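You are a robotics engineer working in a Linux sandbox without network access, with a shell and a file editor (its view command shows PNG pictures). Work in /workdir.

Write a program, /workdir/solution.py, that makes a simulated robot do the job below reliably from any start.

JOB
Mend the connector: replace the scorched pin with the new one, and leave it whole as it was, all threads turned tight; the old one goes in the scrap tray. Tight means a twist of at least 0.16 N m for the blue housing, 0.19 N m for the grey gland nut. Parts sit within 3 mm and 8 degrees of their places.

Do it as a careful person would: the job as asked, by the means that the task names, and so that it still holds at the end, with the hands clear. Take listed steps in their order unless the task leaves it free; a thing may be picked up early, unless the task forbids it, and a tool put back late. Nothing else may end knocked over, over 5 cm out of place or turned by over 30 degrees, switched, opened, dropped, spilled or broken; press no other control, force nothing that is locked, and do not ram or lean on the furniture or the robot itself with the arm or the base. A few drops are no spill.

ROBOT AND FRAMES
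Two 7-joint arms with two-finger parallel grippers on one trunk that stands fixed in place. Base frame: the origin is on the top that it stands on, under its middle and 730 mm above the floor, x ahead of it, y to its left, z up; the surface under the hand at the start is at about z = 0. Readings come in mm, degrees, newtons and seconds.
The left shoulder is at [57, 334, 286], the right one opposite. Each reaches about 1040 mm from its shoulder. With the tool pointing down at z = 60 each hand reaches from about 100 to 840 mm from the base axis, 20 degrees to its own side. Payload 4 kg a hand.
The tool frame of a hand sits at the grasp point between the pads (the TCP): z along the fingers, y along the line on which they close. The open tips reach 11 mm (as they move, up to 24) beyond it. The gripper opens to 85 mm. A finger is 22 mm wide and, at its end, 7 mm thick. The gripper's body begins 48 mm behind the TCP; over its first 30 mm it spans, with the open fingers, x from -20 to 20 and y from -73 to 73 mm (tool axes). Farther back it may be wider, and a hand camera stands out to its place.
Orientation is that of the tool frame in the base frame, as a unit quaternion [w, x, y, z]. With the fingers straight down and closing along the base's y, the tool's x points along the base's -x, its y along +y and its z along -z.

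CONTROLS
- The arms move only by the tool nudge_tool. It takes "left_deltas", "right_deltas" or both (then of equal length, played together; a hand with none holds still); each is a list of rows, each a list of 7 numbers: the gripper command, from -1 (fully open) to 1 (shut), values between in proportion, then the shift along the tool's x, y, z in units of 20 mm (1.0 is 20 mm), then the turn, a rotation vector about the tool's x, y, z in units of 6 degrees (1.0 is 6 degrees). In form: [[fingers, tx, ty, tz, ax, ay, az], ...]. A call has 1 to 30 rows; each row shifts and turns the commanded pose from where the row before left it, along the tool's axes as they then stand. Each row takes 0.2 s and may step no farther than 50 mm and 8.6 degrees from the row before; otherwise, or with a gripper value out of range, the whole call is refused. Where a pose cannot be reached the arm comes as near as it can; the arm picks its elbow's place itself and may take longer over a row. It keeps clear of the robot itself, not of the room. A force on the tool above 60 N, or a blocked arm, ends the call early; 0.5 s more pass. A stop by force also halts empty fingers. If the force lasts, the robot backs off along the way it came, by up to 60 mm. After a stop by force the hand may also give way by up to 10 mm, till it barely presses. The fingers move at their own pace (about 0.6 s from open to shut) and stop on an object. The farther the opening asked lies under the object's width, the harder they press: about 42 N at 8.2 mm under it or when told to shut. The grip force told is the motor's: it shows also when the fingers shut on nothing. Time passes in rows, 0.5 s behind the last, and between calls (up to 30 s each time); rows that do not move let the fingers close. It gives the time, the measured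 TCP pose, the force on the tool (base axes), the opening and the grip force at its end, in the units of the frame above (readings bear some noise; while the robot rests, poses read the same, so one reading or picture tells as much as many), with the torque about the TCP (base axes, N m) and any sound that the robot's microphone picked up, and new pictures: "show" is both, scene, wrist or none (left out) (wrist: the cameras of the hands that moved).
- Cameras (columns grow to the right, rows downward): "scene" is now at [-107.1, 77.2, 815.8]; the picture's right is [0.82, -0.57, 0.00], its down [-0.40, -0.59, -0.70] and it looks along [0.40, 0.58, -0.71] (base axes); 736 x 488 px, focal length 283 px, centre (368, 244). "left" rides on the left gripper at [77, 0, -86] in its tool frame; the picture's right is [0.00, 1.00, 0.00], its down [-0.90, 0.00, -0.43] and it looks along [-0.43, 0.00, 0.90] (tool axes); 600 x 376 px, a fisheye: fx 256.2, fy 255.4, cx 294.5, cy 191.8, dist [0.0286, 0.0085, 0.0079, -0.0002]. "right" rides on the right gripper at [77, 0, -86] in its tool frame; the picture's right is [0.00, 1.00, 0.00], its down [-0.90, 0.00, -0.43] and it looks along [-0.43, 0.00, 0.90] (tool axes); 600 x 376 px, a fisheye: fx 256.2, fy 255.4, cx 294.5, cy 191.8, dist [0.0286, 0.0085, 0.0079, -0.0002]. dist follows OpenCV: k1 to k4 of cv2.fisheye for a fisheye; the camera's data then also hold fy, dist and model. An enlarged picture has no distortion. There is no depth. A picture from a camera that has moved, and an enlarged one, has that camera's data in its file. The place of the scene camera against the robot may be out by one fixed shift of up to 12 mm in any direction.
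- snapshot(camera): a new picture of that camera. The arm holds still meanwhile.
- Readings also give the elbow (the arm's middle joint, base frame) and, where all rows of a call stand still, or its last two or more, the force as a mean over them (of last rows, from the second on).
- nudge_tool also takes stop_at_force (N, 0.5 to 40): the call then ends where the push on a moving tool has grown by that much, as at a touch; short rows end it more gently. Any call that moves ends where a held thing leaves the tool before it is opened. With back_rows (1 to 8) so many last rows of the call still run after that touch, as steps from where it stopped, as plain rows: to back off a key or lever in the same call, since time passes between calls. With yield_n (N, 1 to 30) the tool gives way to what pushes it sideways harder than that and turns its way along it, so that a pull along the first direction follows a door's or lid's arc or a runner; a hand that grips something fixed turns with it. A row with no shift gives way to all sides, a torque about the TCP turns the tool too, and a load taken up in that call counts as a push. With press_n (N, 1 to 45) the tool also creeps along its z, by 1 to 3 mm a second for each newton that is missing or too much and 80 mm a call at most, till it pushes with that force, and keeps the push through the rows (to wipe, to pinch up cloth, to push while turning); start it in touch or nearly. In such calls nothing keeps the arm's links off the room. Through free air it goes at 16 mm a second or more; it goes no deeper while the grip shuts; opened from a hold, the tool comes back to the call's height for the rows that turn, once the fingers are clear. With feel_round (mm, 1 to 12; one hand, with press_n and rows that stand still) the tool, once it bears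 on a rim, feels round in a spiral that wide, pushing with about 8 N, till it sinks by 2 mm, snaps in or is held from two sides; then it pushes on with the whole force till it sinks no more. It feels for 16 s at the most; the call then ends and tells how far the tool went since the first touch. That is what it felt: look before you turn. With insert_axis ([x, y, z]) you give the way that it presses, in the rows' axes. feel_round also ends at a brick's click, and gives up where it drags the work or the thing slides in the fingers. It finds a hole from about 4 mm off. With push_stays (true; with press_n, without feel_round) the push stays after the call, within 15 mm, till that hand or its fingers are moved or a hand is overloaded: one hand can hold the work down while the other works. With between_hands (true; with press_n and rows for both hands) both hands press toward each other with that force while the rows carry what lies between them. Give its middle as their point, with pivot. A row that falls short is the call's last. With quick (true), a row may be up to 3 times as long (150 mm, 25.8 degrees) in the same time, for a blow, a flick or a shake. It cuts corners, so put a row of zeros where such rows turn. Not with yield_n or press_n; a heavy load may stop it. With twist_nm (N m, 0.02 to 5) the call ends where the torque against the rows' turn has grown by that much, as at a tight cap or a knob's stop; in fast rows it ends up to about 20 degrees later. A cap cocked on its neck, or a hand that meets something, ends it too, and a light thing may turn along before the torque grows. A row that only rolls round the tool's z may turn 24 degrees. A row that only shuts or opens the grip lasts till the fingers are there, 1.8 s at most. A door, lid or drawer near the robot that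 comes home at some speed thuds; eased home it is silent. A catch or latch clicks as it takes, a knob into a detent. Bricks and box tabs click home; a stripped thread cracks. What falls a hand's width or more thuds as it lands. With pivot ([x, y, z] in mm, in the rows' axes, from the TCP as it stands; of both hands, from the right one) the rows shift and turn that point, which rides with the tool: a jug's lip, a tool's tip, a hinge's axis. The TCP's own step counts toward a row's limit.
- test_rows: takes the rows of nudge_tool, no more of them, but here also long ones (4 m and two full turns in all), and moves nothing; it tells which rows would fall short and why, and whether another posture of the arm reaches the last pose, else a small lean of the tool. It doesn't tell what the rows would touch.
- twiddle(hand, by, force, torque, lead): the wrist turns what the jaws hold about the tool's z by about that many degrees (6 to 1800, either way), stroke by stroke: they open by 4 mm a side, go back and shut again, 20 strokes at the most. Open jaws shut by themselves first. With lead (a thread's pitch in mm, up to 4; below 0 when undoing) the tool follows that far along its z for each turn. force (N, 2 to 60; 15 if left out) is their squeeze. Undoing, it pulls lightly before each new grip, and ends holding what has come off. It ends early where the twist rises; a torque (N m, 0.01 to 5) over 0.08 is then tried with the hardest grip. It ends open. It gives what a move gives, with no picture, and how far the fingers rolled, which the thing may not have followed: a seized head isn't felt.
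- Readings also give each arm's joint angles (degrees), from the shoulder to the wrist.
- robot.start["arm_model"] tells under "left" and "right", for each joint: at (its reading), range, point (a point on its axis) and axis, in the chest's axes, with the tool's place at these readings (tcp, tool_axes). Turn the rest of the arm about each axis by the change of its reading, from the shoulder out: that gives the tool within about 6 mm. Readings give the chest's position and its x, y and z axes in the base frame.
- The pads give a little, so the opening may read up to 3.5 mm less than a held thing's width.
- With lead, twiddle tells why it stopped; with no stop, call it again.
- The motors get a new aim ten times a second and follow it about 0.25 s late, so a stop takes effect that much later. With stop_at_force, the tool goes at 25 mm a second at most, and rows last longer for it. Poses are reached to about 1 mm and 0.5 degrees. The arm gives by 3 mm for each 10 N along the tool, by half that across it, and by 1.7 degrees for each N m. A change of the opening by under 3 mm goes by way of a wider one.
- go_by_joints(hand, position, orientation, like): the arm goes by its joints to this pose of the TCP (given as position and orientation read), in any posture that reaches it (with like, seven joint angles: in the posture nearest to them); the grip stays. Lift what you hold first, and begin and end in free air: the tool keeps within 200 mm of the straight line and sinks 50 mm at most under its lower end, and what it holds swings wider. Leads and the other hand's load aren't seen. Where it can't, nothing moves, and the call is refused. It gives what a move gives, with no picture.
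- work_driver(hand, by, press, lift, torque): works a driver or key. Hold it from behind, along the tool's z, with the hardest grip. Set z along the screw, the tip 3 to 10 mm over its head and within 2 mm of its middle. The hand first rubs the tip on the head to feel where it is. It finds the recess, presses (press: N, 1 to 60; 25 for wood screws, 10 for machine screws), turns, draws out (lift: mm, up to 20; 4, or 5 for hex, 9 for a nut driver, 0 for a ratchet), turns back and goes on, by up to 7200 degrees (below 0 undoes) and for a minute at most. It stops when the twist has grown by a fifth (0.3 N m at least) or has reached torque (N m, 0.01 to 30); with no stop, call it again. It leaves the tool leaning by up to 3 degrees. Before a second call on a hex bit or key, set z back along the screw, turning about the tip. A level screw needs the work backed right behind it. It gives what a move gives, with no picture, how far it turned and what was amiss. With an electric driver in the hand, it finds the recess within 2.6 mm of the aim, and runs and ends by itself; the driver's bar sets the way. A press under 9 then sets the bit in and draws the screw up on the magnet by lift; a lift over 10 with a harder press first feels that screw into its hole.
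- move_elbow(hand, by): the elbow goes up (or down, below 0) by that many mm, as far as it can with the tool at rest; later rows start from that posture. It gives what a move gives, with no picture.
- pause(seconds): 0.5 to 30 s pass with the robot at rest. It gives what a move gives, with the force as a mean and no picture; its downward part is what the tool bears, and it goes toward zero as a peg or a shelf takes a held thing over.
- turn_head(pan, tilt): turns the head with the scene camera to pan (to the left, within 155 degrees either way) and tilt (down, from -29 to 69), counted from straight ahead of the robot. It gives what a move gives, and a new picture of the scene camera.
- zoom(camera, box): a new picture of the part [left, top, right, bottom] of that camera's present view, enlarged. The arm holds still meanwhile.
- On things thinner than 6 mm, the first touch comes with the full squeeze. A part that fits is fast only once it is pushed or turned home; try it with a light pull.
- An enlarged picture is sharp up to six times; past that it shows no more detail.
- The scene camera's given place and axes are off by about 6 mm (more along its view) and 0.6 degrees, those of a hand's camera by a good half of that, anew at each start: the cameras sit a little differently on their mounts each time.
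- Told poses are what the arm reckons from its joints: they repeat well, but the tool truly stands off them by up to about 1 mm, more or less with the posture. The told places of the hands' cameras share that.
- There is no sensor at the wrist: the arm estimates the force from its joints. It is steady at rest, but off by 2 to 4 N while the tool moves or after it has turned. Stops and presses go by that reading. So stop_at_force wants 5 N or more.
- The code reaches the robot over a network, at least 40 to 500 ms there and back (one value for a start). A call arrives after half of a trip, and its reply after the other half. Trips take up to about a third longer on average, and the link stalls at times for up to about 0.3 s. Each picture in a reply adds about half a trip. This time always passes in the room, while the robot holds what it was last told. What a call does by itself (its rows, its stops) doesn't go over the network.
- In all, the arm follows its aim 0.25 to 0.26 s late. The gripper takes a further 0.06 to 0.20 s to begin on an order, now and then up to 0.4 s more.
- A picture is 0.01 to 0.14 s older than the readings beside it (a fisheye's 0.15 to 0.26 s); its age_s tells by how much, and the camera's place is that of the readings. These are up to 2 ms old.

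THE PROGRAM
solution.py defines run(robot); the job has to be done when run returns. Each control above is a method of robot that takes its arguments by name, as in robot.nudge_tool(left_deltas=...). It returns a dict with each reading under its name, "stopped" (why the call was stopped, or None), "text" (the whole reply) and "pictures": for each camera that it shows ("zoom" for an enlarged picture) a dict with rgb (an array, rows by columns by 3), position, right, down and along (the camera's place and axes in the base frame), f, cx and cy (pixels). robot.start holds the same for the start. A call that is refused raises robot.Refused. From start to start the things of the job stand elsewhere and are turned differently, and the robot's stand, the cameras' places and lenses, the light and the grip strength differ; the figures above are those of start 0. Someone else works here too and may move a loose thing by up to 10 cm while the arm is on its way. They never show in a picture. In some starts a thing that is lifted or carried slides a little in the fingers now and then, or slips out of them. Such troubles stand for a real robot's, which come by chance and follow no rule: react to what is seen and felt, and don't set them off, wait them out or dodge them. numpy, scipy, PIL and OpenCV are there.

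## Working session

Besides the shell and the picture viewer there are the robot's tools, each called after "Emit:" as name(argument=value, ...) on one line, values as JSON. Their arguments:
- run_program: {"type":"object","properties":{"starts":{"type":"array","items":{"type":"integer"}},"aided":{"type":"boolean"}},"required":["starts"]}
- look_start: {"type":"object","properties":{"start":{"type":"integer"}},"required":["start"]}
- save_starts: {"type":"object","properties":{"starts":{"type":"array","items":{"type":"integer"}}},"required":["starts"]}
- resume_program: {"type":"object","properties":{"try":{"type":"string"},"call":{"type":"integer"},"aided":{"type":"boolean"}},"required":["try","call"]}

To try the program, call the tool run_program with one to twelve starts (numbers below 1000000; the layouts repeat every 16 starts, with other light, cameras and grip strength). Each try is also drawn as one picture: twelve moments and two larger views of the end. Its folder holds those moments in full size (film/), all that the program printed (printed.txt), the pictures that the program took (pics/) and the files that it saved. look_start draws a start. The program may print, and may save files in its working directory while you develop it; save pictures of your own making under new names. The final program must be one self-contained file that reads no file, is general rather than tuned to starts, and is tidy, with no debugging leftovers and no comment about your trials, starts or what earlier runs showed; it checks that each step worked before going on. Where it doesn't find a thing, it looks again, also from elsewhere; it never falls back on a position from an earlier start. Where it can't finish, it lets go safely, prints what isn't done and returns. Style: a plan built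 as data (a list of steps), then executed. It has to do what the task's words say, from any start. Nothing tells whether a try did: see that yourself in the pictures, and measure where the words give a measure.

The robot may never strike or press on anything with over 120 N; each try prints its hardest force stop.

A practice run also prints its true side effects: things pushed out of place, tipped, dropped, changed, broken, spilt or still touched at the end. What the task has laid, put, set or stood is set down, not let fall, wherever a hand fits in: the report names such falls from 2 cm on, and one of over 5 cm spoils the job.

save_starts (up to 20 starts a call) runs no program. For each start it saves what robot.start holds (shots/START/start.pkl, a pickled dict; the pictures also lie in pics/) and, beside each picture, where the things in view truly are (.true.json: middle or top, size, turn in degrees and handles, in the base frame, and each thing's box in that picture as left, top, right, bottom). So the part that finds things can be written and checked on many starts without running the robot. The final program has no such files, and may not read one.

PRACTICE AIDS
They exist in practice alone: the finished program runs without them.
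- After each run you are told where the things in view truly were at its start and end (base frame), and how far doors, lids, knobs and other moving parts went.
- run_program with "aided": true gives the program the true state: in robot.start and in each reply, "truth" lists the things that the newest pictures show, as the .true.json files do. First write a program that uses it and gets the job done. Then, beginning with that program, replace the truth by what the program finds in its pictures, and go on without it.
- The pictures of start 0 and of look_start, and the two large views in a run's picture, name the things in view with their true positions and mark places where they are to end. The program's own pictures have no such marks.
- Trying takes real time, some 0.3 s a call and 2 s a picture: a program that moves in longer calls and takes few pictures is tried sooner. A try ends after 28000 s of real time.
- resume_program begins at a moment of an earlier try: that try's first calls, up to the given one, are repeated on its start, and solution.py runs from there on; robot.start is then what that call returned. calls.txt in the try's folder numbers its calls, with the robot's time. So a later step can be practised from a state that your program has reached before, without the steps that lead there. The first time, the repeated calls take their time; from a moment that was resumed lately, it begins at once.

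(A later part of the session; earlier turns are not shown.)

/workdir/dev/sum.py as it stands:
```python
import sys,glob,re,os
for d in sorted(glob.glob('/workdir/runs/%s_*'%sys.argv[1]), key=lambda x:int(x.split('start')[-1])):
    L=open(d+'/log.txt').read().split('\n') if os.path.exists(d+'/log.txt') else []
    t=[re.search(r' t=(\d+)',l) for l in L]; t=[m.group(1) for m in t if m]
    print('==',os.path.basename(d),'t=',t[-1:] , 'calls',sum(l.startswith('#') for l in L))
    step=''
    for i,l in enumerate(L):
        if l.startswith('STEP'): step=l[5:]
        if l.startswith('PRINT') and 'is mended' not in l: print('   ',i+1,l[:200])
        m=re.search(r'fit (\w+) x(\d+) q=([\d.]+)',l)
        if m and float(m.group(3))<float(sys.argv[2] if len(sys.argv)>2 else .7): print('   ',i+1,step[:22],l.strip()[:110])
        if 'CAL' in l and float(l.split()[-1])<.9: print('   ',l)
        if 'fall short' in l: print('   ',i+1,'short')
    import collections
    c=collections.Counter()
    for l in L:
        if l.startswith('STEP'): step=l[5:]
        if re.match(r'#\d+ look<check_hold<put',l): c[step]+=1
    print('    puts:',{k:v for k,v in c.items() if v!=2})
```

Emit:
run_program(starts=[16,17,20,21,22,23,24,25,26,27,28,29], aided=true)

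```text
start 16: the program ran to its end; ended at 521 s after 250 calls; force stops 0; side effects: none; picture: runs/025_start16/film.png
truly, at the start (base frame, mm): new pin middle [354.0, 495.0, 43.0], turned -135.0 degrees; red pin keeper middle [400.0, 619.0, 92.0], turned -135.0 degrees; black cord clamp middle [400.0, 619.0, 119.0], turned -135.0 degrees; blue shroud middle [399.0, 619.0, 49.0], turned -135.0 degrees; blue housing middle [400.0, 619.0, 105.0], turned -135.0 degrees; grey gland nut middle [400.0, 619.0, 143.0], turned -135.0 degrees; scrap top [251.0, 541.0, 14.0], turned -135.0 degrees; switch bar leaflet middle [513.0, -32.0, 133.0], turned -135.0 degrees; white face plate middle [332.0, -7.0, 15.0], turned -135.0 degrees; frame rest middle [410.0, 71.0, 5.0], turned -135.0 degrees; grey back box middle [347.0, 134.0, 13.0], turned -135.0 degrees; steel holder middle [400.0, 619.0, 28.0], turned -135.0 degrees; cream dimmer knob middle [247.0, 0.0, 8.0], turned -135.0 degrees; black grid middle [488.0, 148.0, 15.0], turned -135.0 degrees; repair work board middle [400.0, 619.0, 20.0], turned -135.0 degrees; red rocker middle [209.0, 39.0, 6.0], turned -135.0 degrees
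truly, at the end (base frame, mm): new pin middle [403.0, 630.0, 63.0], turned -135.0 degrees; blue pin middle [387.0, 615.0, 63.0], turned -135.0 degrees; green pin middle [409.0, 609.0, 63.0], turned -135.0 degrees; black cord clamp middle [400.0, 618.0, 119.0], turned -135.0 degrees; blue shroud middle [399.0, 618.0, 49.0], turned -135.0 degrees; blue housing middle [400.0, 618.0, 105.0], turned 155.0 degrees; grey gland nut middle [400.0, 618.0, 143.0], turned 155.0 degrees; scorched pin middle [253.0, 541.0, 19.0], turned 160.0 degrees; scrap top [250.0, 539.0, 14.0], turned -135.0 degrees; switch bar leaflet middle [513.0, -32.0, 133.0], turned -135.0 degrees; steel holder middle [400.0, 618.0, 28.0], turned -135.0 degrees; white face plate middle [332.0, -7.0, 15.0], turned -135.0 degrees; repair work board middle [400.0, 618.0, 20.0], turned -135.0 degrees; frame rest middle [410.0, 71.0, 5.0], turned -135.0 degrees; grey back box middle [347.0, 134.0, 13.0], turned -135.0 degrees; cream dimmer knob middle [247.0, 0.0, 8.0], turned -135.0 degrees
The connector is mended and the scorched pin lies in the scrap tray.

start 17: the program ran to its end; ended at 465 s after 249 calls; force stops 0; side effects: none; picture: runs/025_start17/film.png
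truly, at the start (base frame, mm): new pin middle [354.0, 424.0, 43.0], turned -135.0 degrees; black cord clamp middle [400.0, 548.0, 119.0], turned -135.0 degrees; blue shroud middle [399.0, 548.0, 49.0], turned -135.0 degrees; blue housing middle [400.0, 548.0, 105.0], turned -135.0 degrees; grey gland nut middle [400.0, 548.0, 143.0], turned -135.0 degrees; scrap top [251.0, 470.0, 14.0], turned -135.0 degrees; steel holder middle [400.0, 548.0, 28.0], turned -135.0 degrees; repair work board middle [400.0, 548.0, 20.0], turned -135.0 degrees; switch bar leaflet middle [513.0, -103.0, 133.0], turned -135.0 degrees; grey back box middle [346.0, 64.0, 13.0], turned -135.0 degrees; black skirt ring middle [509.0, 431.0, 14.0], turned -135.0 degrees; frame rest middle [410.0, 0.0, 5.0], turned -135.0 degrees; black grid middle [488.0, 78.0, 15.0], turned -135.0 degrees; white face plate middle [332.0, -78.0, 15.0], turned -135.0 degrees; scrap tray middle [251.0, 470.0, 21.0], turned -135.0 degrees; brass lamp shell middle [460.0, 382.0, 13.0], turned -135.0 degrees
truly, at the end (base frame, mm): new pin middle [404.0, 560.0, 63.0], turned -139.0 degrees; blue pin middle [388.0, 545.0, 63.0], turned -139.0 degrees; red pin keeper middle [400.0, 547.0, 92.0], turned -138.0 degrees; black cord clamp middle [401.0, 548.0, 119.0], turned -138.0 degrees; blue shroud middle [400.0, 548.0, 49.0], turned -139.0 degrees; blue housing middle [400.0, 548.0, 105.0], turned 148.0 degrees; grey gland nut middle [400.0, 548.0, 143.0], turned 148.0 degrees; scorched pin middle [251.0, 469.0, 19.0], turned 146.0 degrees; scrap top [251.0, 470.0, 14.0], turned -135.0 degrees; steel holder middle [400.0, 548.0, 28.0], turned -139.0 degrees; repair work board middle [400.0, 548.0, 20.0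], turned -135.0 degrees; black skirt ring middle [509.0, 431.0, 14.0], turned -135.0 degrees; scrap tray middle [251.0, 470.0, 21.0], turned -135.0 degrees; brass lamp shell middle [460.0, 382.0, 13.0], turned -135.0 degrees; switch bar leaflet middle [513.0, -103.0, 133.0], turned -135.0 degrees; blue switch module middle [417.0, 332.0, 13.0], turned -135.0 degrees
The connector is mended and the scorched pin lies in the scrap tray.

start 20: the program ran to its end; ended at 531 s after 271 calls; force stops 0; side effects: none; picture: runs/025_start20/film.png
truly, at the start (base frame, mm): new pin middle [354.0, 424.0, 43.0], turned -135.0 degrees; blue shroud middle [399.0, 548.0, 49.0], turned -135.0 degrees; blue housing middle [400.0, 548.0, 105.0], turned -135.0 degrees; grey gland nut middle [400.0, 548.0, 143.0], turned -135.0 degrees; scrap top [251.0, 470.0, 14.0], turned -135.0 degrees; steel holder middle [400.0, 548.0, 28.0], turned -135.0 degrees; repair work board middle [400.0, 548.0, 20.0], turned -135.0 degrees; scrap tray middle [251.0, 470.0, 21.0], turned -135.0 degrees; switch bar leaflet middle [513.0, -103.0, 133.0], turned -135.0 degrees; grey back box middle [346.0, 64.0, 13.0], turned -135.0 degrees; black grid middle [488.0, 78.0, 15.0], turned -135.0 degrees; frame rest middle [410.0, 0.0, 5.0], turned -135.0 degrees; black skirt ring middle [509.0, 431.0, 14.0], turned -135.0 degrees; white face plate middle [332.0, -78.0, 15.0], turned -135.0 degrees; brass lamp shell middle [460.0, 382.0, 13.0], turned -135.0 degrees; red switch module middle [481.0, 184.0, 13.0], turned -135.0 degrees
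truly, at the end (base frame, mm): new pin middle [405.0, 561.0, 63.0], turned -139.0 degrees; blue pin middle [388.0, 545.0, 63.0], turned -137.0 degrees; green pin middle [410.0, 539.0, 63.0], turned -138.0 degrees; black cord clamp middle [402.0, 549.0, 119.0], turned -137.0 degrees; blue shroud middle [400.0, 548.0, 49.0], turned -139.0 degrees; blue housing middle [401.0, 548.0, 105.0], turned 49.0 degrees; grey gland nut middle [401.0, 548.0, 143.0], turned 49.0 degrees; scorched pin middle [256.0, 473.0, 19.0], turned 147.0 degrees; scrap top [251.0, 469.0, 14.0], turned -135.0 degrees; steel holder middle [401.0, 548.0, 28.0], turned -139.0 degrees; repair work board middle [400.0, 548.0, 20.0], turned -135.0 degrees; black skirt ring middle [509.0, 431.0, 14.0], turned -135.0 degrees; scrap tray middle [251.0, 469.0, 21.0], turned -135.0 degrees; brass lamp shell middle [460.0, 382.0, 13.0], turned -135.0 degrees; blue switch module middle [417.0, 332.0, 13.0], turned -135.0 degrees; black skirt ring middle [562.0, 378.0, 14.0], turned -135.0 degrees
screw the housing tight: the twist does not rise
The connector is mended and the scorched pin lies in the scrap tray.

start 21: the program ran to its end; ended at 460 s after 239 calls; force stops 0; side effects: none; picture: runs/025_start21/film.png
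truly, at the start (base frame, mm): new pin middle [354.0, 424.0, 43.0], turned -135.0 degrees; black cord clamp middle [400.0, 548.0, 119.0], turned -135.0 degrees; blue shroud middle [399.0, 548.0, 49.0], turned -135.0 degrees; blue housing middle [400.0, 548.0, 105.0], turned -135.0 degrees; grey gland nut middle [400.0, 548.0, 143.0], turned -135.0 degrees; scrap top [251.0, 470.0, 14.0], turned -135.0 degrees; grey back box middle [346.0, 64.0, 13.0], turned -135.0 degrees; switch bar leaflet middle [513.0, -103.0, 133.0], turned -135.0 degrees; frame rest middle [410.0, 0.0, 5.0], turned -135.0 degrees; black grid middle [488.0, 78.0, 15.0], turned -135.0 degrees; white face plate middle [332.0, -78.0, 15.0], turned -135.0 degrees; red switch module middle [481.0, 184.0, 13.0], turned -135.0 degrees; cream dimmer knob middle [247.0, -71.0, 8.0], turned -135.0 degrees; red rocker middle [209.0, -32.0, 6.0], turned -135.0 degrees; grey dimmer module middle [428.0, 237.0, 14.0], turned -135.0 degrees; white outlet module middle [523.0, 226.0, 11.0], turned -135.0 degrees
truly, at the end (base frame, mm): new pin middle [404.0, 560.0, 63.0], turned -140.0 degrees; blue pin middle [387.0, 546.0, 63.0], turned -140.0 degrees; green pin middle [408.0, 539.0, 63.0], turned -140.0 degrees; white liner middle [400.0, 549.0, 98.0], turned -140.0 degrees; black cord clamp middle [400.0, 549.0, 119.0], turned -140.0 degrees; blue shroud middle [399.0, 549.0, 49.0], turned -140.0 degrees; blue housing middle [400.0, 548.0, 105.0], turned 150.0 degrees; grey gland nut middle [400.0, 548.0, 143.0], turned 150.0 degrees; scorched pin middle [251.0, 474.0, 19.0], turned 147.0 degrees; scrap top [251.0, 470.0, 14.0], turned -135.0 degrees; steel holder middle [400.0, 548.0, 28.0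], turned -140.0 degrees; grey back box middle [346.0, 64.0, 13.0], turned -135.0 degrees; switch bar leaflet middle [513.0, -103.0, 133.0], turned -135.0 degrees; repair work board middle [400.0, 548.0, 20.0], turned -135.0 degrees; frame rest middle [410.0, 0.0, 5.0], turned -135.0 degrees; black grid middle [488.0, 78.0, 15.0], turned -135.0 degrees
The connector is mended and the scorched pin lies in the scrap tray.

start 22: the program ran to its end; ended at 542 s after 254 calls; force stops 0; side effects: none; picture: runs/025_start22/film.png
truly, at the start (base frame, mm): new pin middle [354.0, 424.0, 43.0], turned -135.0 degrees; black cord clamp middle [400.0, 548.0, 119.0], turned -135.0 degrees; blue shroud middle [399.0, 548.0, 49.0], turned -135.0 degrees; blue housing middle [400.0, 548.0, 105.0], turned -135.0 degrees; grey gland nut middle [400.0, 548.0, 143.0], turned -135.0 degrees; scrap top [251.0, 470.0, 14.0], turned -135.0 degrees; switch bar leaflet middle [513.0, -103.0, 133.0], turned -135.0 degrees; white face plate middle [332.0, -78.0, 15.0], turned -135.0 degrees; grey back box middle [346.0, 64.0, 13.0], turned -135.0 degrees; frame rest middle [410.0, 0.0, 5.0], turned -135.0 degrees; black grid middle [488.0, 78.0, 15.0], turned -135.0 degrees; cream dimmer knob middle [247.0, -71.0, 8.0], turned -135.0 degrees; steel holder middle [400.0, 548.0, 28.0], turned -135.0 degrees; red rocker middle [209.0, -32.0, 6.0], turned -135.0 degrees; repair work board middle [400.0, 548.0, 20.0], turned -135.0 degrees; scrap tray middle [251.0, 470.0, 21.0], turned -135.0 degrees
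truly, at the end (base frame, mm): new pin middle [404.0, 561.0, 63.0], turned -138.0 degrees; blue pin middle [387.0, 546.0, 63.0], turned -138.0 degrees; green pin middle [409.0, 539.0, 63.0], turned -138.0 degrees; red pin keeper middle [400.0, 549.0, 92.0], turned -137.0 degrees; black cord clamp middle [400.0, 549.0, 119.0], turned -137.0 degrees; blue shroud middle [399.0, 548.0, 49.0], turned -138.0 degrees; blue housing middle [400.0, 548.0, 105.0], turned 152.0 degrees; grey gland nut middle [400.0, 548.0, 143.0], turned 152.0 degrees; scorched pin middle [254.0, 474.0, 19.0], turned 148.0 degrees; scrap top [251.0, 469.0, 14.0], turned -135.0 degrees; steel holder middle [400.0, 548.0, 28.0], turned -138.0 degrees; repair work board middle [400.0, 548.0, 20.0], turned -135.0 degrees; black skirt ring middle [509.0, 431.0, 14.0], turned -135.0 degrees; scrap tray middle [251.0, 469.0, 21.0], turned -135.0 degrees; switch bar leaflet middle [513.0, -103.0, 133.0], turned -135.0 degrees; brass lamp shell middle [460.0, 382.0, 13.0], turned -135.0 degrees
The connector is mended and the scorched pin lies in the scrap tray.

start 23: the program ran to its end; ended at 544 s after 260 calls; force stops 0; side effects: none; picture: runs/025_start23/film.png
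truly, at the start (base frame, mm): new pin middle [354.0, 424.0, 43.0], turned -135.0 degrees; blue shroud middle [399.0, 548.0, 49.0], turned -135.0 degrees; blue housing middle [400.0, 548.0, 105.0], turned -135.0 degrees; grey gland nut middle [400.0, 548.0, 143.0], turned -135.0 degrees; scrap top [251.0, 470.0, 14.0], turned -135.0 degrees; switch bar leaflet middle [513.0, -103.0, 133.0], turned -135.0 degrees; steel holder middle [400.0, 548.0, 28.0], turned -135.0 degrees; grey back box middle [346.0, 64.0, 13.0], turned -135.0 degrees; frame rest middle [410.0, 0.0, 5.0], turned -135.0 degrees; repair work board middle [400.0, 548.0, 20.0], turned -135.0 degrees; black grid middle [488.0, 78.0, 15.0], turned -135.0 degrees; white face plate middle [332.0, -78.0, 15.0], turned -135.0 degrees; scrap tray middle [251.0, 470.0, 21.0], turned -135.0 degrees; red switch module middle [481.0, 184.0, 13.0], turned -135.0 degrees; cream dimmer knob middle [247.0, -71.0, 8.0], turned -135.0 degrees; red rocker middle [209.0, -32.0, 6.0], turned -135.0 degrees
truly, at the end (base frame, mm): new pin middle [403.0, 561.0, 63.0], turned -135.0 degrees; blue pin middle [387.0, 545.0, 63.0], turned -135.0 degrees; green pin middle [409.0, 539.0, 63.0], turned -135.0 degrees; black cord clamp middle [400.0, 549.0, 119.0], turned -134.0 degrees; blue shroud middle [400.0, 548.0, 49.0], turned -135.0 degrees; blue housing middle [400.0, 548.0, 105.0], turned 150.0 degrees; grey gland nut middle [400.0, 548.0, 143.0], turned 150.0 degrees; scorched pin middle [252.0, 471.0, 19.0], turned 146.0 degrees; scrap top [251.0, 470.0, 14.0], turned -135.0 degrees; steel holder middle [400.0, 548.0, 28.0], turned -135.0 degrees; repair work board middle [400.0, 548.0, 20.0], turned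 -135.0 degrees; black skirt ring middle [509.0, 431.0, 14.0], turned -135.0 degrees; scrap tray middle [251.0, 470.0, 21.0], turned -135.0 degrees; brass lamp shell middle [460.0, 382.0, 13.0], turned -135.0 degrees; switch bar leaflet middle [513.0, -103.0, 133.0], turned -135.0 degrees; grey back box middle [346.0, 64.0, 13.0], turned -135.0 degrees
The connector is mended and the scorched pin lies in the scrap tray.

start 24: the program ran to its end; ended at 496 s after 266 calls; force stops 0; side effects: none; picture: runs/025_start24/film.png
truly, at the start (base frame, mm): new pin middle [354.0, 424.0, 43.0], turned -135.0 degrees; blue shroud middle [399.0, 548.0, 49.0], turned -135.0 degrees; blue housing middle [400.0, 548.0, 105.0], turned -135.0 degrees; grey gland nut middle [400.0, 548.0, 143.0], turned -135.0 degrees; scrap top [251.0, 470.0, 14.0], turned -135.0 degrees; grey back box middle [346.0, 64.0, 13.0], turned -135.0 degrees; switch bar leaflet middle [513.0, -103.0, 133.0], turned -135.0 degrees; frame rest middle [410.0, 0.0, 5.0], turned -135.0 degrees; black grid middle [488.0, 78.0, 15.0], turned -135.0 degrees; white face plate middle [332.0, -78.0, 15.0], turned -135.0 degrees; red switch module middle [481.0, 184.0, 13.0], turned -135.0 degrees; cream dimmer knob middle [247.0, -71.0, 8.0], turned -135.0 degrees; grey dimmer module middle [428.0, 237.0, 14.0], turned -135.0 degrees; red rocker middle [209.0, -32.0, 6.0], turned -135.0 degrees; white outlet module middle [523.0, 226.0, 11.0], turned -135.0 degrees; white outlet module middle [375.0, 290.0, 11.0], turned -135.0 degrees
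truly, at the end (base frame, mm): new pin middle [403.0, 559.0, 63.0], turned -126.0 degrees; blue pin middle [388.0, 544.0, 63.0], turned -136.0 degrees; green pin middle [409.0, 538.0, 63.0], turned -134.0 degrees; black cord clamp middle [401.0, 546.0, 119.0], turned -132.0 degrees; blue shroud middle [400.0, 547.0, 49.0], turned -135.0 degrees; blue housing middle [400.0, 547.0, 105.0], turned 157.0 degrees; grey gland nut middle [400.0, 547.0, 143.0], turned 157.0 degrees; scorched pin middle [253.0, 469.0, 19.0], turned 162.0 degrees; scrap top [250.0, 468.0, 14.0], turned -135.0 degrees; steel holder middle [400.0, 547.0, 28.0], turned -135.0 degrees; repair work board middle [400.0, 547.0, 20.0], turned -135.0 degrees; grey back box middle [346.0, 64.0, 13.0], turned -135.0 degrees; switch bar leaflet middle [513.0, -103.0, 133.0], turned -135.0 degrees; black skirt ring middle [509.0, 431.0, 14.0], turned -135.0 degrees; frame rest middle [410.0, 0.0, 5.0], turned -135.0 degrees; black grid middle [488.0, 78.0, 15.0], turned -135.0 degrees
screw the housing tight: the twist does not rise
The connector is mended and the scorched pin lies in the scrap tray.

start 25: the program ran to its end; ended at 583 s after 261 calls; force stops 0; side effects: none; picture: runs/025_start25/film.png
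truly, at the start (base frame, mm): new pin middle [354.0, 424.0, 43.0], turned -135.0 degrees; red pin keeper middle [400.0, 548.0, 92.0], turned -135.0 degrees; black cord clamp middle [400.0, 548.0, 119.0], turned -135.0 degrees; blue shroud middle [399.0, 548.0, 49.0], turned -135.0 degrees; blue housing middle [400.0, 548.0, 105.0], turned -135.0 degrees; grey gland nut middle [400.0, 548.0, 143.0], turned -135.0 degrees; scrap top [259.0, 457.0, 14.0], turned 0.0 degrees; steel holder middle [400.0, 548.0, 28.0], turned -135.0 degrees; black skirt ring middle [509.0, 431.0, 14.0], turned -135.0 degrees; repair work board middle [400.0, 548.0, 20.0], turned -135.0 degrees; switch bar leaflet middle [513.0, -103.0, 133.0], turned -135.0 degrees; brass lamp shell middle [460.0, 382.0, 13.0], turned -135.0 degrees; grey back box middle [346.0, 64.0, 13.0], turned -135.0 degrees; black skirt ring middle [562.0, 378.0, 14.0], turned -135.0 degrees; black grid middle [488.0, 78.0, 15.0], turned -135.0 degrees; frame rest middle [410.0, 0.0, 5.0], turned -135.0 degrees
truly, at the end (base frame, mm): new pin middle [404.0, 560.0, 63.0], turned -139.0 degrees; blue pin middle [388.0, 545.0, 63.0], turned -138.0 degrees; green pin middle [409.0, 538.0, 63.0], turned -138.0 degrees; black cord clamp middle [401.0, 547.0, 119.0], turned -138.0 degrees; blue shroud middle [400.0, 548.0, 49.0], turned -139.0 degrees; blue housing middle [400.0, 548.0, 105.0], turned 152.0 degrees; grey gland nut middle [400.0, 548.0, 143.0], turned 152.0 degrees; scorched pin middle [260.0, 458.0, 19.0], turned 101.0 degrees; scrap top [259.0, 456.0, 14.0], turned 0.0 degrees; steel holder middle [400.0, 548.0, 28.0], turned -139.0 degrees; repair work board middle [400.0, 548.0, 20.0], turned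 -135.0 degrees; black skirt ring middle [509.0, 431.0, 14.0], turned -135.0 degrees; scrap tray middle [259.0, 456.0, 21.0], turned 0.0 degrees; brass lamp shell middle [460.0, 382.0, 13.0], turned -135.0 degrees; switch bar leaflet middle [513.0, -103.0, 133.0], turned -135.0 degrees; blue switch module middle [417.0, 332.0, 13.0], turned -135.0 degrees
The connector is mended and the scorched pin lies in the scrap tray.

start 26: the program ran to its end; ended at 461 s after 249 calls; force stops 0; side effects: none; picture: runs/025_start26/film.png
truly, at the start (base frame, mm): new pin middle [354.0, 424.0, 43.0], turned -135.0 degrees; black cord clamp middle [400.0, 548.0, 119.0], turned -135.0 degrees; blue shroud middle [399.0, 548.0, 49.0], turned -135.0 degrees; blue housing middle [400.0, 548.0, 105.0], turned -135.0 degrees; grey gland nut middle [400.0, 548.0, 143.0], turned -135.0 degrees; scrap top [251.0, 470.0, 14.0], turned -135.0 degrees; steel holder middle [400.0, 548.0, 28.0], turned -135.0 degrees; repair work board middle [400.0, 548.0, 20.0], turned -135.0 degrees; scrap tray middle [251.0, 470.0, 21.0], turned -135.0 degrees; black skirt ring middle [509.0, 431.0, 14.0], turned -135.0 degrees; brass lamp shell middle [460.0, 382.0, 13.0], turned -135.0 degrees; switch bar leaflet middle [513.0, -103.0, 133.0], turned -135.0 degrees; blue switch module middle [417.0, 332.0, 13.0], turned -135.0 degrees; grey back box middle [346.0, 64.0, 13.0], turned -135.0 degrees; frame rest middle [410.0, 0.0, 5.0], turned -135.0 degrees; black grid middle [488.0, 78.0, 15.0], turned -135.0 degrees
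truly, at the end (base frame, mm): new pin middle [405.0, 559.0, 63.0], turned -139.0 degrees; blue pin middle [388.0, 545.0, 63.0], turned -139.0 degrees; green pin middle [409.0, 537.0, 63.0], turned -139.0 degrees; white liner middle [401.0, 546.0, 98.0], turned -138.0 degrees; black cord clamp middle [401.0, 546.0, 119.0], turned -138.0 degrees; blue shroud middle [400.0, 548.0, 49.0], turned -139.0 degrees; blue housing middle [400.0, 547.0, 105.0], turned 151.0 degrees; grey gland nut middle [400.0, 547.0, 143.0], turned 151.0 degrees; scorched pin middle [254.0, 471.0, 19.0], turned 160.0 degrees; scrap top [250.0, 469.0, 14.0], turned -135.0 degrees; steel holder middle [400.0, 547.0, 28.0], turned -139.0 degrees; repair work board middle [400.0, 548.0, 20.0], turned -135.0 degrees; black skirt ring middle [509.0, 431.0, 14.0], turned -135.0 degrees; scrap tray middle [250.0, 469.0, 21.0], turned -135.0 degrees; brass lamp shell middle [460.0, 382.0, 13.0], turned -135.0 degrees; switch bar leaflet middle [513.0, -103.0, 133.0], turned -135.0 degrees
The connector is mended and the scorched pin lies in the scrap tray.

start 27: the program ran to its end; ended at 559 s after 252 calls; force stops 0; side effects: none; picture: runs/025_start27/film.png
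truly, at the start (base frame, mm): new pin middle [354.0, 424.0, 43.0], turned -135.0 degrees; blue shroud middle [399.0, 548.0, 49.0], turned -135.0 degrees; blue housing middle [400.0, 548.0, 105.0], turned -135.0 degrees; grey gland nut middle [400.0, 548.0, 143.0], turned -135.0 degrees; scrap top [251.0, 470.0, 14.0], turned -135.0 degrees; steel holder middle [400.0, 548.0, 28.0], turned -135.0 degrees; repair work board middle [400.0, 548.0, 20.0], turned -135.0 degrees; scrap tray middle [251.0, 470.0, 21.0], turned -135.0 degrees; brass lamp shell middle [460.0, 382.0, 13.0], turned -135.0 degrees; black skirt ring middle [509.0, 431.0, 14.0], turned -135.0 degrees; blue switch module middle [417.0, 332.0, 13.0], turned -135.0 degrees; white outlet module middle [375.0, 290.0, 11.0], turned -135.0 degrees; brass lamp shell middle [513.0, 329.0, 13.0], turned -135.0 degrees; black skirt ring middle [562.0, 378.0, 14.0], turned -135.0 degrees; black pilot module middle [470.0, 279.0, 14.0], turned -135.0 degrees; switch bar leaflet middle [513.0, -103.0, 133.0], turned -135.0 degrees
truly, at the end (base frame, mm): new pin middle [404.0, 560.0, 63.0], turned -135.0 degrees; blue pin middle [388.0, 545.0, 63.0], turned -135.0 degrees; green pin middle [410.0, 539.0, 63.0], turned -135.0 degrees; red pin keeper middle [401.0, 548.0, 92.0], turned -135.0 degrees; black cord clamp middle [402.0, 549.0, 119.0], turned -135.0 degrees; blue shroud middle [400.0, 549.0, 49.0], turned -135.0 degrees; blue housing middle [400.0, 548.0, 105.0], turned 155.0 degrees; grey gland nut middle [400.0, 548.0, 143.0], turned 155.0 degrees; scorched pin middle [247.0, 475.0, 19.0], turned 146.0 degrees; scrap top [251.0, 469.0, 14.0], turned -135.0 degrees; steel holder middle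 [400.0, 548.0, 28.0], turned -135.0 degrees; repair work board middle [400.0, 548.0, 20.0], turned -135.0 degrees; black skirt ring middle [509.0, 431.0, 14.0], turned -135.0 degrees; scrap tray middle [251.0, 469.0, 21.0], turned -135.0 degrees; brass lamp shell middle [460.0, 382.0, 13.0], turned -135.0 degrees; blue switch module middle [417.0, 332.0, 13.0], turned -135.0 degrees
The connector is mended and the scorched pin lies in the scrap tray.

start 28: the program ran to its end; ended at 492 s after 251 calls; force stops 0; side effects: none; picture: runs/025_start28/film.png
truly, at the start (base frame, mm): new pin middle [354.0, 424.0, 43.0], turned -135.0 degrees; black cord clamp middle [400.0, 548.0, 119.0], turned -135.0 degrees; blue shroud middle [399.0, 548.0, 49.0], turned -135.0 degrees; blue housing middle [400.0, 548.0, 105.0], turned -135.0 degrees; grey gland nut middle [400.0, 548.0, 143.0], turned -135.0 degrees; scrap top [251.0, 470.0, 14.0], turned -135.0 degrees; grey back box middle [346.0, 64.0, 13.0], turned -135.0 degrees; steel holder middle [400.0, 548.0, 28.0], turned -135.0 degrees; switch bar leaflet middle [513.0, -103.0, 133.0], turned -135.0 degrees; black skirt ring middle [509.0, 431.0, 14.0], turned -135.0 degrees; frame rest middle [410.0, 0.0, 5.0], turned -135.0 degrees; repair work board middle [400.0, 548.0, 20.0], turned -135.0 degrees; black grid middle [488.0, 78.0, 15.0], turned -135.0 degrees; brass lamp shell middle [460.0, 382.0, 13.0], turned -135.0 degrees; white face plate middle [332.0, -78.0, 15.0], turned -135.0 degrees; blue switch module middle [417.0, 332.0, 13.0], turned -135.0 degrees
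truly, at the end (base frame, mm): new pin middle [403.0, 560.0, 63.0], turned -139.0 degrees; blue pin middle [386.0, 546.0, 63.0], turned -139.0 degrees; green pin middle [408.0, 538.0, 63.0], turned -139.0 degrees; white liner middle [399.0, 548.0, 98.0], turned -138.0 degrees; black cord clamp middle [399.0, 548.0, 119.0], turned -138.0 degrees; blue shroud middle [399.0, 549.0, 49.0], turned -139.0 degrees; blue housing middle [399.0, 548.0, 105.0], turned 151.0 degrees; grey gland nut middle [399.0, 548.0, 143.0], turned 151.0 degrees; scorched pin middle [251.0, 471.0, 19.0], turned 156.0 degrees; scrap top [249.0, 469.0, 14.0], turned -135.0 degrees; steel holder middle [399.0, 548.0, 28.0], turned -139.0 degrees; repair work board middle [399.0, 548.0, 20.0], turned -135.0 degrees; grey back box middle [346.0, 64.0, 13.0], turned -135.0 degrees; black skirt ring middle [509.0, 431.0, 14.0], turned -135.0 degrees; scrap tray middle [249.0, 469.0, 21.0], turned -135.0 degrees; switch bar leaflet middle [513.0, -103.0, 133.0], turned -135.0 degrees
The connector is mended and the scorched pin lies in the scrap tray.

start 29: the program ran to its end; ended at 479 s after 260 calls; force stops 0; side effects: none; picture: runs/025_start29/film.png
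truly, at the start (base frame, mm): new pin middle [354.0, 424.0, 43.0], turned -135.0 degrees; black cord clamp middle [400.0, 548.0, 119.0], turned -135.0 degrees; blue shroud middle [399.0, 548.0, 49.0], turned -135.0 degrees; blue housing middle [400.0, 548.0, 105.0], turned -135.0 degrees; grey gland nut middle [400.0, 548.0, 143.0], turned -135.0 degrees; scrap top [258.0, 445.0, 14.0], turned 47.0 degrees; switch bar leaflet middle [513.0, -103.0, 133.0], turned -135.0 degrees; steel holder middle [400.0, 548.0, 28.0], turned -135.0 degrees; repair work board middle [400.0, 548.0, 20.0], turned -135.0 degrees; scrap tray middle [258.0, 445.0, 21.0], turned 47.0 degrees; white face plate middle [332.0, -78.0, 15.0], turned -135.0 degrees; grey back box middle [346.0, 64.0, 13.0], turned -135.0 degrees; frame rest middle [410.0, 0.0, 5.0], turned -135.0 degrees; black skirt ring middle [509.0, 431.0, 14.0], turned -135.0 degrees; brass lamp shell middle [460.0, 382.0, 13.0], turned -135.0 degrees; black grid middle [488.0, 78.0, 15.0], turned -135.0 degrees
truly, at the end (base frame, mm): new pin middle [404.0, 561.0, 63.0], turned -137.0 degrees; blue pin middle [388.0, 546.0, 63.0], turned -136.0 degrees; green pin middle [409.0, 540.0, 63.0], turned -137.0 degrees; black cord clamp middle [400.0, 549.0, 119.0], turned -136.0 degrees; blue shroud middle [400.0, 549.0, 49.0], turned -137.0 degrees; blue housing middle [400.0, 549.0, 105.0], turned 153.0 degrees; grey gland nut middle [400.0, 549.0, 143.0], turned 153.0 degrees; scorched pin middle [260.0, 448.0, 19.0], turned 157.0 degrees; scrap top [258.0, 444.0, 14.0], turned 48.0 degrees; steel holder middle [400.0, 549.0, 28.0], turned -137.0 degrees; repair work board middle [400.0, 548.0, 20.0], turned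 -135.0 degrees; black skirt ring middle [509.0, 431.0, 14.0], turned -135.0 degrees; scrap tray middle [258.0, 444.0, 21.0], turned 48.0 degrees; brass lamp shell middle [460.0, 382.0, 13.0], turned -135.0 degrees; switch bar leaflet middle [513.0, -103.0, 133.0], turned -135.0 degrees; blue switch module middle [417.0, 332.0, 13.0], turned -135.0 degrees
The connector is mended and the scorched pin lies in the scrap tray.
```

```bash
cd /workdir && python3 dev/sum.py 025; grep -n -A14 'STEP screw the housing tight' runs/025_start20/log.txt | cut -c1-170 | head -20; grep -n 'twiddle\|T blue housing' runs/025_start20/log.txt | cut -c1-230
```

```text
== 025_start16 t= ['521'] calls 250
    puts: {}
== 025_start17 t= ['465'] calls 249
    32 find the tray, the new fit NEW_PIN x1 q=0.61 at=[352.0, 423.1, 12.0] yaw=-0.0 lean=0.0 hand=[-0.3, 0.0, 166.9]
    puts: {}
== 025_start20 t= ['531'] calls 271
    102 set aside the liner wi fit LINER x1 q=0.67 at=[399.9, 547.0, 82.3] yaw=37.4 lean=0.0 hand=[-2.0, -0.3, 76.0]
    414 PRINT screw the housing tight: the twist does not rise
    puts: {}
== 025_start21 t= ['460'] calls 239
    puts: {}
== 025_start22 t= ['542'] calls 254
    puts: {}
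== 025_start23 t= ['544'] calls 260
    puts: {}
== 025_start24 t= ['496'] calls 266
    396 PRINT screw the housing tight: the twist does not rise
    puts: {}
== 025_start25 t= ['583'] calls 261
    puts: {'put back the liner with the cord clamp': 4}
== 025_start26 t= ['461'] calls 249
    puts: {}
== 025_start27 t= ['558'] calls 252
    puts: {}
== 025_start28 t= ['491'] calls 251
    puts: {}
== 025_start29 t= ['479'] calls 260
    puts: {}
371:STEP screw the housing tight
372-#222 move<fly_over<hover<surround<tighten_housing t=390 p=[401.0, 547.2, 187.7] yaw=-13 pit=0.0 f=[1.0, 1.0, -2.0] w=72.4 j=[-14, 21, 24, -124] 
373-#223 look<remeasure<hover<surround<tighten_housin zoom 
374-      scan HOUSING x3 s=0.79 at=[399.2, 548.5, 71.5]
375-      fit HOUSING x3 q=0.92 at=[401.6, 547.2, 70.0] yaw=74.4 lean=0.0 hand=[-0.7, -0.4, 118.2]
376-#224 fingers<surround<tighten_housing t=391 p=[400.9, 547.2, 187.6] yaw=-13 pit=0.0 f=[1.0, 1.0, -3.0] w=72.4 j=[-14, 21, 24, -124] 
377-#225 move<surround<tighten_housing t=392 p=[402.3, 547.7, 187.9] yaw=-13 pit=0.0 f=[0.0, 1.0, -2.0] w=72.4 j=[-14, 21, 24, -124] 
378-#226 feel<lower<surround<tighten_housing t=396 p=[401.6, 547.2, 121.7] yaw=-13 pit=0.0 f=[1.0, 0.0, 0.0] w=72.4 j=[-16, 27, 22, -120] 
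379-#227 fingers<tighten_housing t=397 p=[401.5, 547.1, 122.0] yaw=-13 pit=0.0 f=[1.0, 0.0, 1.0] w=54.8 j=[-16, 27, 22, -120] 
380-      T blue housing [401.0, 548.0, 110.0] -162.0 0 [70.0, 149.0]
381-#228 twist<tighten_housing t=404 p=[399.9, 548.6, 120.4] yaw=-227 pit=-0.3 f=[-7.0, 0.0, 3.0] w=54.8 j=[-57, 32, -35, 55] 
382-      T blue housing [401.0, 548.0, 109.0] 178.0 0 [70.0, 148.0]
383-#229 twist<tighten_housing t=406 p=[400.2, 548.9, 120.3] yaw=-247 pit=-0.2 f=[-2.0, 1.0, 3.0] w=54.8 j=[-61, 34, -41, 71] 
384-#230 fingers<wind<tighten_housing t=407 p=[402.4, 547.2, 118.9] yaw=-247 pit=-0.2 f=[1.0, 1.0, 0.0] w=72.8 j=[-60, 34, -41, 70] 
385-#231 move<wind<tighten_housing t=413 p=[402.0, 547.2, 119.3] yaw=-32 pit=-0.1 f=[1.0, 1.0, -1.0] w=72.8 j=[-19, 27, 17, -103] 
42:      T blue housing [400.0, 548.0, 107.0] 83.0 0 [68.0, 146.0]
44:      T blue housing [400.0, 548.0, 107.0] 125.0 0 [68.0, 146.0]
51:      T blue housing [400.0, 548.0, 109.0] -17.0 0 [70.0, 148.0]
53:      T blue housing [400.0, 548.0, 110.0] 25.0 0 [71.0, 149.0]
59:      T blue housing [400.0, 548.0, 112.0] -117.0 0 [73.0, 151.0]
61:      T blue housing [400.0, 548.0, 111.0] -75.0 0 [72.0, 150.0]
67:      T blue housing [401.0, 549.0, 114.0] 142.0 2 [74.0, 154.0]
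69:      T blue housing [400.0, 549.0, 115.0] -175.0 2 [75.0, 155.0]
71:      T blue housing [400.0, 549.0, 123.0] -175.0 2 [83.0, 163.0]
73:      T blue housing [400.0, 549.0, 186.0] -175.0 2 [146.0, 226.0]
76:      T blue housing [503.0, 665.0, 185.0] 55.0 0 [145.0, 224.0]
82:      T blue housing [503.0, 666.0, 67.0] 55.0 1 [28.0, 107.0]
84:      T blue housing [503.0, 665.0, 56.0] 55.0 1 [16.0, 95.0]
86:      T blue housing [504.0, 665.0, 49.0] 55.0 0 [10.0, 88.0]
344:      T blue housing [504.0, 665.0, 66.0] 54.0 0 [26.0, 105.0]
347:      T blue housing [504.0, 665.0, 182.0] 54.0 0 [143.0, 221.0]
350:      T blue housing [402.0, 546.0, 180.0] 53.0 0 [141.0, 219.0]
356:      T blue housing [402.0, 546.0, 172.0] 53.0 0 [132.0, 211.0]
359:      T blue housing [401.0, 547.0, 117.0] 53.0 0 [77.0, 156.0]
362:      T blue housing [400.0, 548.0, 111.0] 53.0 0 [72.0, 150.0]
380:      T blue housing [401.0, 548.0, 110.0] -162.0 0 [70.0, 149.0]
382:      T blue housing [401.0, 548.0, 109.0] 178.0 0 [70.0, 148.0]
388:      T blue housing [401.0, 548.0, 108.0] -36.0 0 [69.0, 147.0]
390:      T blue housing [401.0, 548.0, 107.0] -56.0 0 [68.0, 146.0]
397:      T blue housing [401.0, 548.0, 107.0] -97.0 0 [68.0, 146.0]
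398:#241 twiddle<twist_tight<tighten_housing t=443 p=[401.4, 547.1, 117.7] yaw=-53 pit=0.1 f=[1.0, -1.0, -1.0] w=66.4 j=[-19, 27, 17, -83] fingers rolled: 40.0 | strokes: 1
399:      T blue housing [401.0, 548.0, 107.0] -137.0 0 [68.0, 146.0]
400:#242 twiddle<twist_tight<tighten_housing t=449 p=[400.9, 547.1, 117.3] yaw=-92 pit=-0.2 f=[0.0, -0.0, 1.0] w=66.4 j=[-24, 27, 10, -47] fingers rolled: 40.0 | strokes: 1
401:      T blue housing [401.0, 548.0, 106.0] -177.0 0 [67.0, 145.0]
402:#243 twiddle<twist_tight<tighten_housing t=454 p=[400.4, 547.2, 117.2] yaw=-133 pit=-0.1 f=[0.0, -1.0, -1.0] w=66.4 j=[-30, 27, 3, -12] fingers rolled: 40.0 | strokes: 1
403:      T blue housing [401.0, 548.0, 106.0] 143.0 0 [67.0, 145.0]
404:#244 twiddle<twist_tight<tighten_housing t=460 p=[401.1, 547.1, 116.7] yaw=-172 pit=-0.2 f=[-1.0, -1.0, -0.0] w=66.4 j=[-36, 27, -5, 21] fingers rolled: 40.0 | strokes: 1
405:      T blue housing [401.0, 548.0, 106.0] 103.0 0 [67.0, 145.0]
406:#245 twiddle<twist_tight<tighten_housing t=466 p=[401.0, 547.6, 116.7] yaw=-213 pit=-0.0 f=[-0.0, -1.0, -2.0] w=66.4 j=[-44, 28, -16, 54] fingers rolled: 40.0 | strokes: 1
407:      T blue housing [401.0, 548.0, 105.0] 63.0 0 [66.0, 144.0]
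408:#246 twiddle<twist_tight<tighten_housing t=472 p=[400.8, 547.5, 116.5] yaw=-253 pit=-0.1 f=[0.0, -1.0, -1.0] w=66.4 j=[-51, 30, -27, 86] fingers rolled: 40.0 | strokes: 1
428:      T blue housing [401.0, 548.0, 105.0] 51.0 0 [66.0, 144.0]
430:#258 twiddle<twist_tight<tighten_housing t=503 p=[402.4, 547.3, 116.7] yaw=-23 pit=0.0 f=[0.0, 1.0, -0.0] w=66.4 j=[-16, 28, 22, -109] fingers rolled: 2.0 | strokes: 2 | stopped: the twist at the wrist rose to the torque asked
444:#267 twiddle<twist_tight<tighten_nut t=525 p=[401.7, 547.9, 157.2] yaw=-24 pit=0.0 f=[-1.0, -0.0, 2.0] w=52.0 j=[-14, 24, 24, -110] fingers rolled: 2.0 | strokes: 2 | stopped: the twist at the wrist rose to the torque asked fo
```

```bash
cd /workdir && ls runs | sed 's/_start/ /' | awk '{a[$1]=a[$1]" "$2} END{for(k in a) print k, a[k]}' | sort; grep -il 'slip\|lost\|moved' runs/0[01]*/printed.txt runs/0[01]*/log.txt 2>/dev/null; grep -ih 'left the tool\|leaves the tool\|thud' -r runs/*/log.txt runs/*/calls.txt runs/*/printed.txt | cut -c1-260 | head -20; grep -il 'left the tool\|leaves the tool\|thud' -r runs/*/log.txt runs/*/calls.txt runs/*/printed.txt
```

```text
002  1
003  1
004  1
005  1
006  1
007  1
008  1
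009  1
010  1
011  1
012  1
013  0 2 3 4 5 6
014  3
015  3
016  10 11 12 13 14 15 3 5 6 7 8 9
017  2 3 4 7
018  1
019  1
020  0 13 14 18 19 9
021  18
022  18
023  18
024  0 13 14 9
025  16 17 20 21 22 23 24 25 26 27 28 29
runs/012_start1/log.txt
runs/016_start12/log.txt
runs/017_start3/log.txt
     >> stopped in row 10 (left hand): the held thing left the tool; the commanded pose is now the measured one
     >> stopped in row 2 (left hand): the held thing left the tool; the commanded pose is now the measured one
     >> heard: thud
     >> heard: thud, thud, thud
     >> stopped in row 7 (left hand): the held thing left the tool; the commanded pose is now the measured one
runs/013_start6/log.txt
runs/016_start12/log.txt
runs/016_start13/log.txt
runs/017_start3/log.txt
```

```bash
cd /workdir && for d in runs/025_*; do echo $d $(grep -A3 'look<check_hold' $d/log.txt | grep -o 'fit [A-Z_]* x[0-9]* q=[0-9.]* .*hand=\[.*\]' | grep -v 'fit BASE' | sed -E 's/fit ([A-Z])[A-Z_]* x[0-9]* q=([0-9.]*).*lean=([0-9.]*) hand=\[.*, (.*)\]/\1\4/' | tr '\n' ' '); done; grep -c . runs/025_start16/calls.txt; head -5 runs/025_start16/calls.txt | cut -c1-200
```

```text
runs/025_start16 H53.7 H53.4 H53.3 L28.9 L28.8 L28.8 K42.7 K42.5 K42.5 O71.5 O71.3 N72.0 N72.0 N72.1 K44.0 K44.0 K44.2 L28.2 L28.1 L28.2 H51.9 H52.1 H52.1
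runs/025_start17 H52.4 H52.5 H52.4 L28.6 L28.5 L28.6 K44.1 K44.0 K44.0 O72.1 O72.2 N71.2 N71.2 N71.1 K43.8 K43.8 K43.8 L28.4 L28.4 L28.4 H51.9 H52.0 H52.0
runs/025_start20 H56.0 H55.8 H55.9 L29.7 L29.8 L29.8 K44.1 K44.2 K44.1 O72.3 O72.6 N72.8 N73.0 N73.0 K42.9 K43.0 K43.1 L29.4 L29.3 L29.4 H52.1 H55.0 H54.9
runs/025_start21 H55.6 H55.5 H55.5 L27.4 L27.4 L27.4 K41.7 K41.8 K41.8 O71.1 O70.8 N72.1 N72.0 N72.1 K42.4 K42.3 K42.4 L28.6 L28.6 L28.6 H52.8 H52.9 H53.0
runs/025_start22 H53.7 H53.4 H53.5 L27.9 L28.0 L27.9 K42.7 K42.6 K42.5 O71.8 O71.7 N71.1 N71.2 N71.5 K43.8 K43.7 K43.9 L28.0 L28.0 L28.0 H51.0 H51.2 H51.1
runs/025_start23 H53.6 H53.5 H53.6 L29.0 L29.0 L29.0 K42.3 K42.3 K42.3 O71.4 O71.5 N71.9 N71.7 N71.6 K43.0 K42.9 K43.0 L28.9 L28.9 L28.9 H50.5 H50.9 H50.9
runs/025_start24 H53.8 H53.5 H53.7 L27.9 L27.9 L27.9 K41.5 K41.3 K41.1 O70.8 O70.4 N70.3 N70.1 N70.1 K43.1 K43.2 K43.2 L29.1 L29.1 L29.1 H51.1 H58.7 H58.9
runs/025_start25 H52.1 H51.7 H51.7 L28.1 L28.2 L28.2 K41.9 K41.5 K41.1 O70.1 O70.1 N70.2 N70.1 N70.2 K42.6 K43.0 K43.0 L27.7 L27.6 L27.6 L27.6 L27.6 H51.2 H51.3 H51.5
runs/025_start26 H55.1 H54.8 H54.7 L29.6 L29.6 L29.5 K43.2 K43.1 K43.0 O72.0 O71.9 N71.9 N72.1 N72.1 K43.6 K43.6 K43.5 L29.1 L29.0 L29.0 H50.1 H50.3 H50.3
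runs/025_start27 H52.2 H51.9 H52.0 L28.5 L28.5 L28.4 K42.4 K42.5 K42.5 O71.8 O71.7 N72.7 N72.7 N72.7 K42.7 K42.6 K42.7 L28.7 L28.7 L28.7 H53.5 H53.5 H53.6
runs/025_start28 H54.6 H54.3 H54.3 L28.2 L28.3 L28.3 K42.5 K42.5 K42.0 O71.3 O71.1 N71.9 N71.8 N71.7 K42.6 K42.7 K42.9 L28.0 L27.9 L28.0 H50.6 H50.8 H50.7
runs/025_start29 H55.9 H55.8 H55.8 L28.5 L28.5 L28.4 K41.2 K41.2 K41.0 O70.7 O70.7 N69.7 N69.7 N69.8 K42.6 K42.6 K42.6 L29.2 L29.2 L29.2 H51.0 H51.1 H51.0
250
1 1.0 s nudge_tool
2 2.8 s nudge_tool
3 4.5 s nudge_tool
4 4.8 s snapshot
5 7.1 s nudge_tool
```

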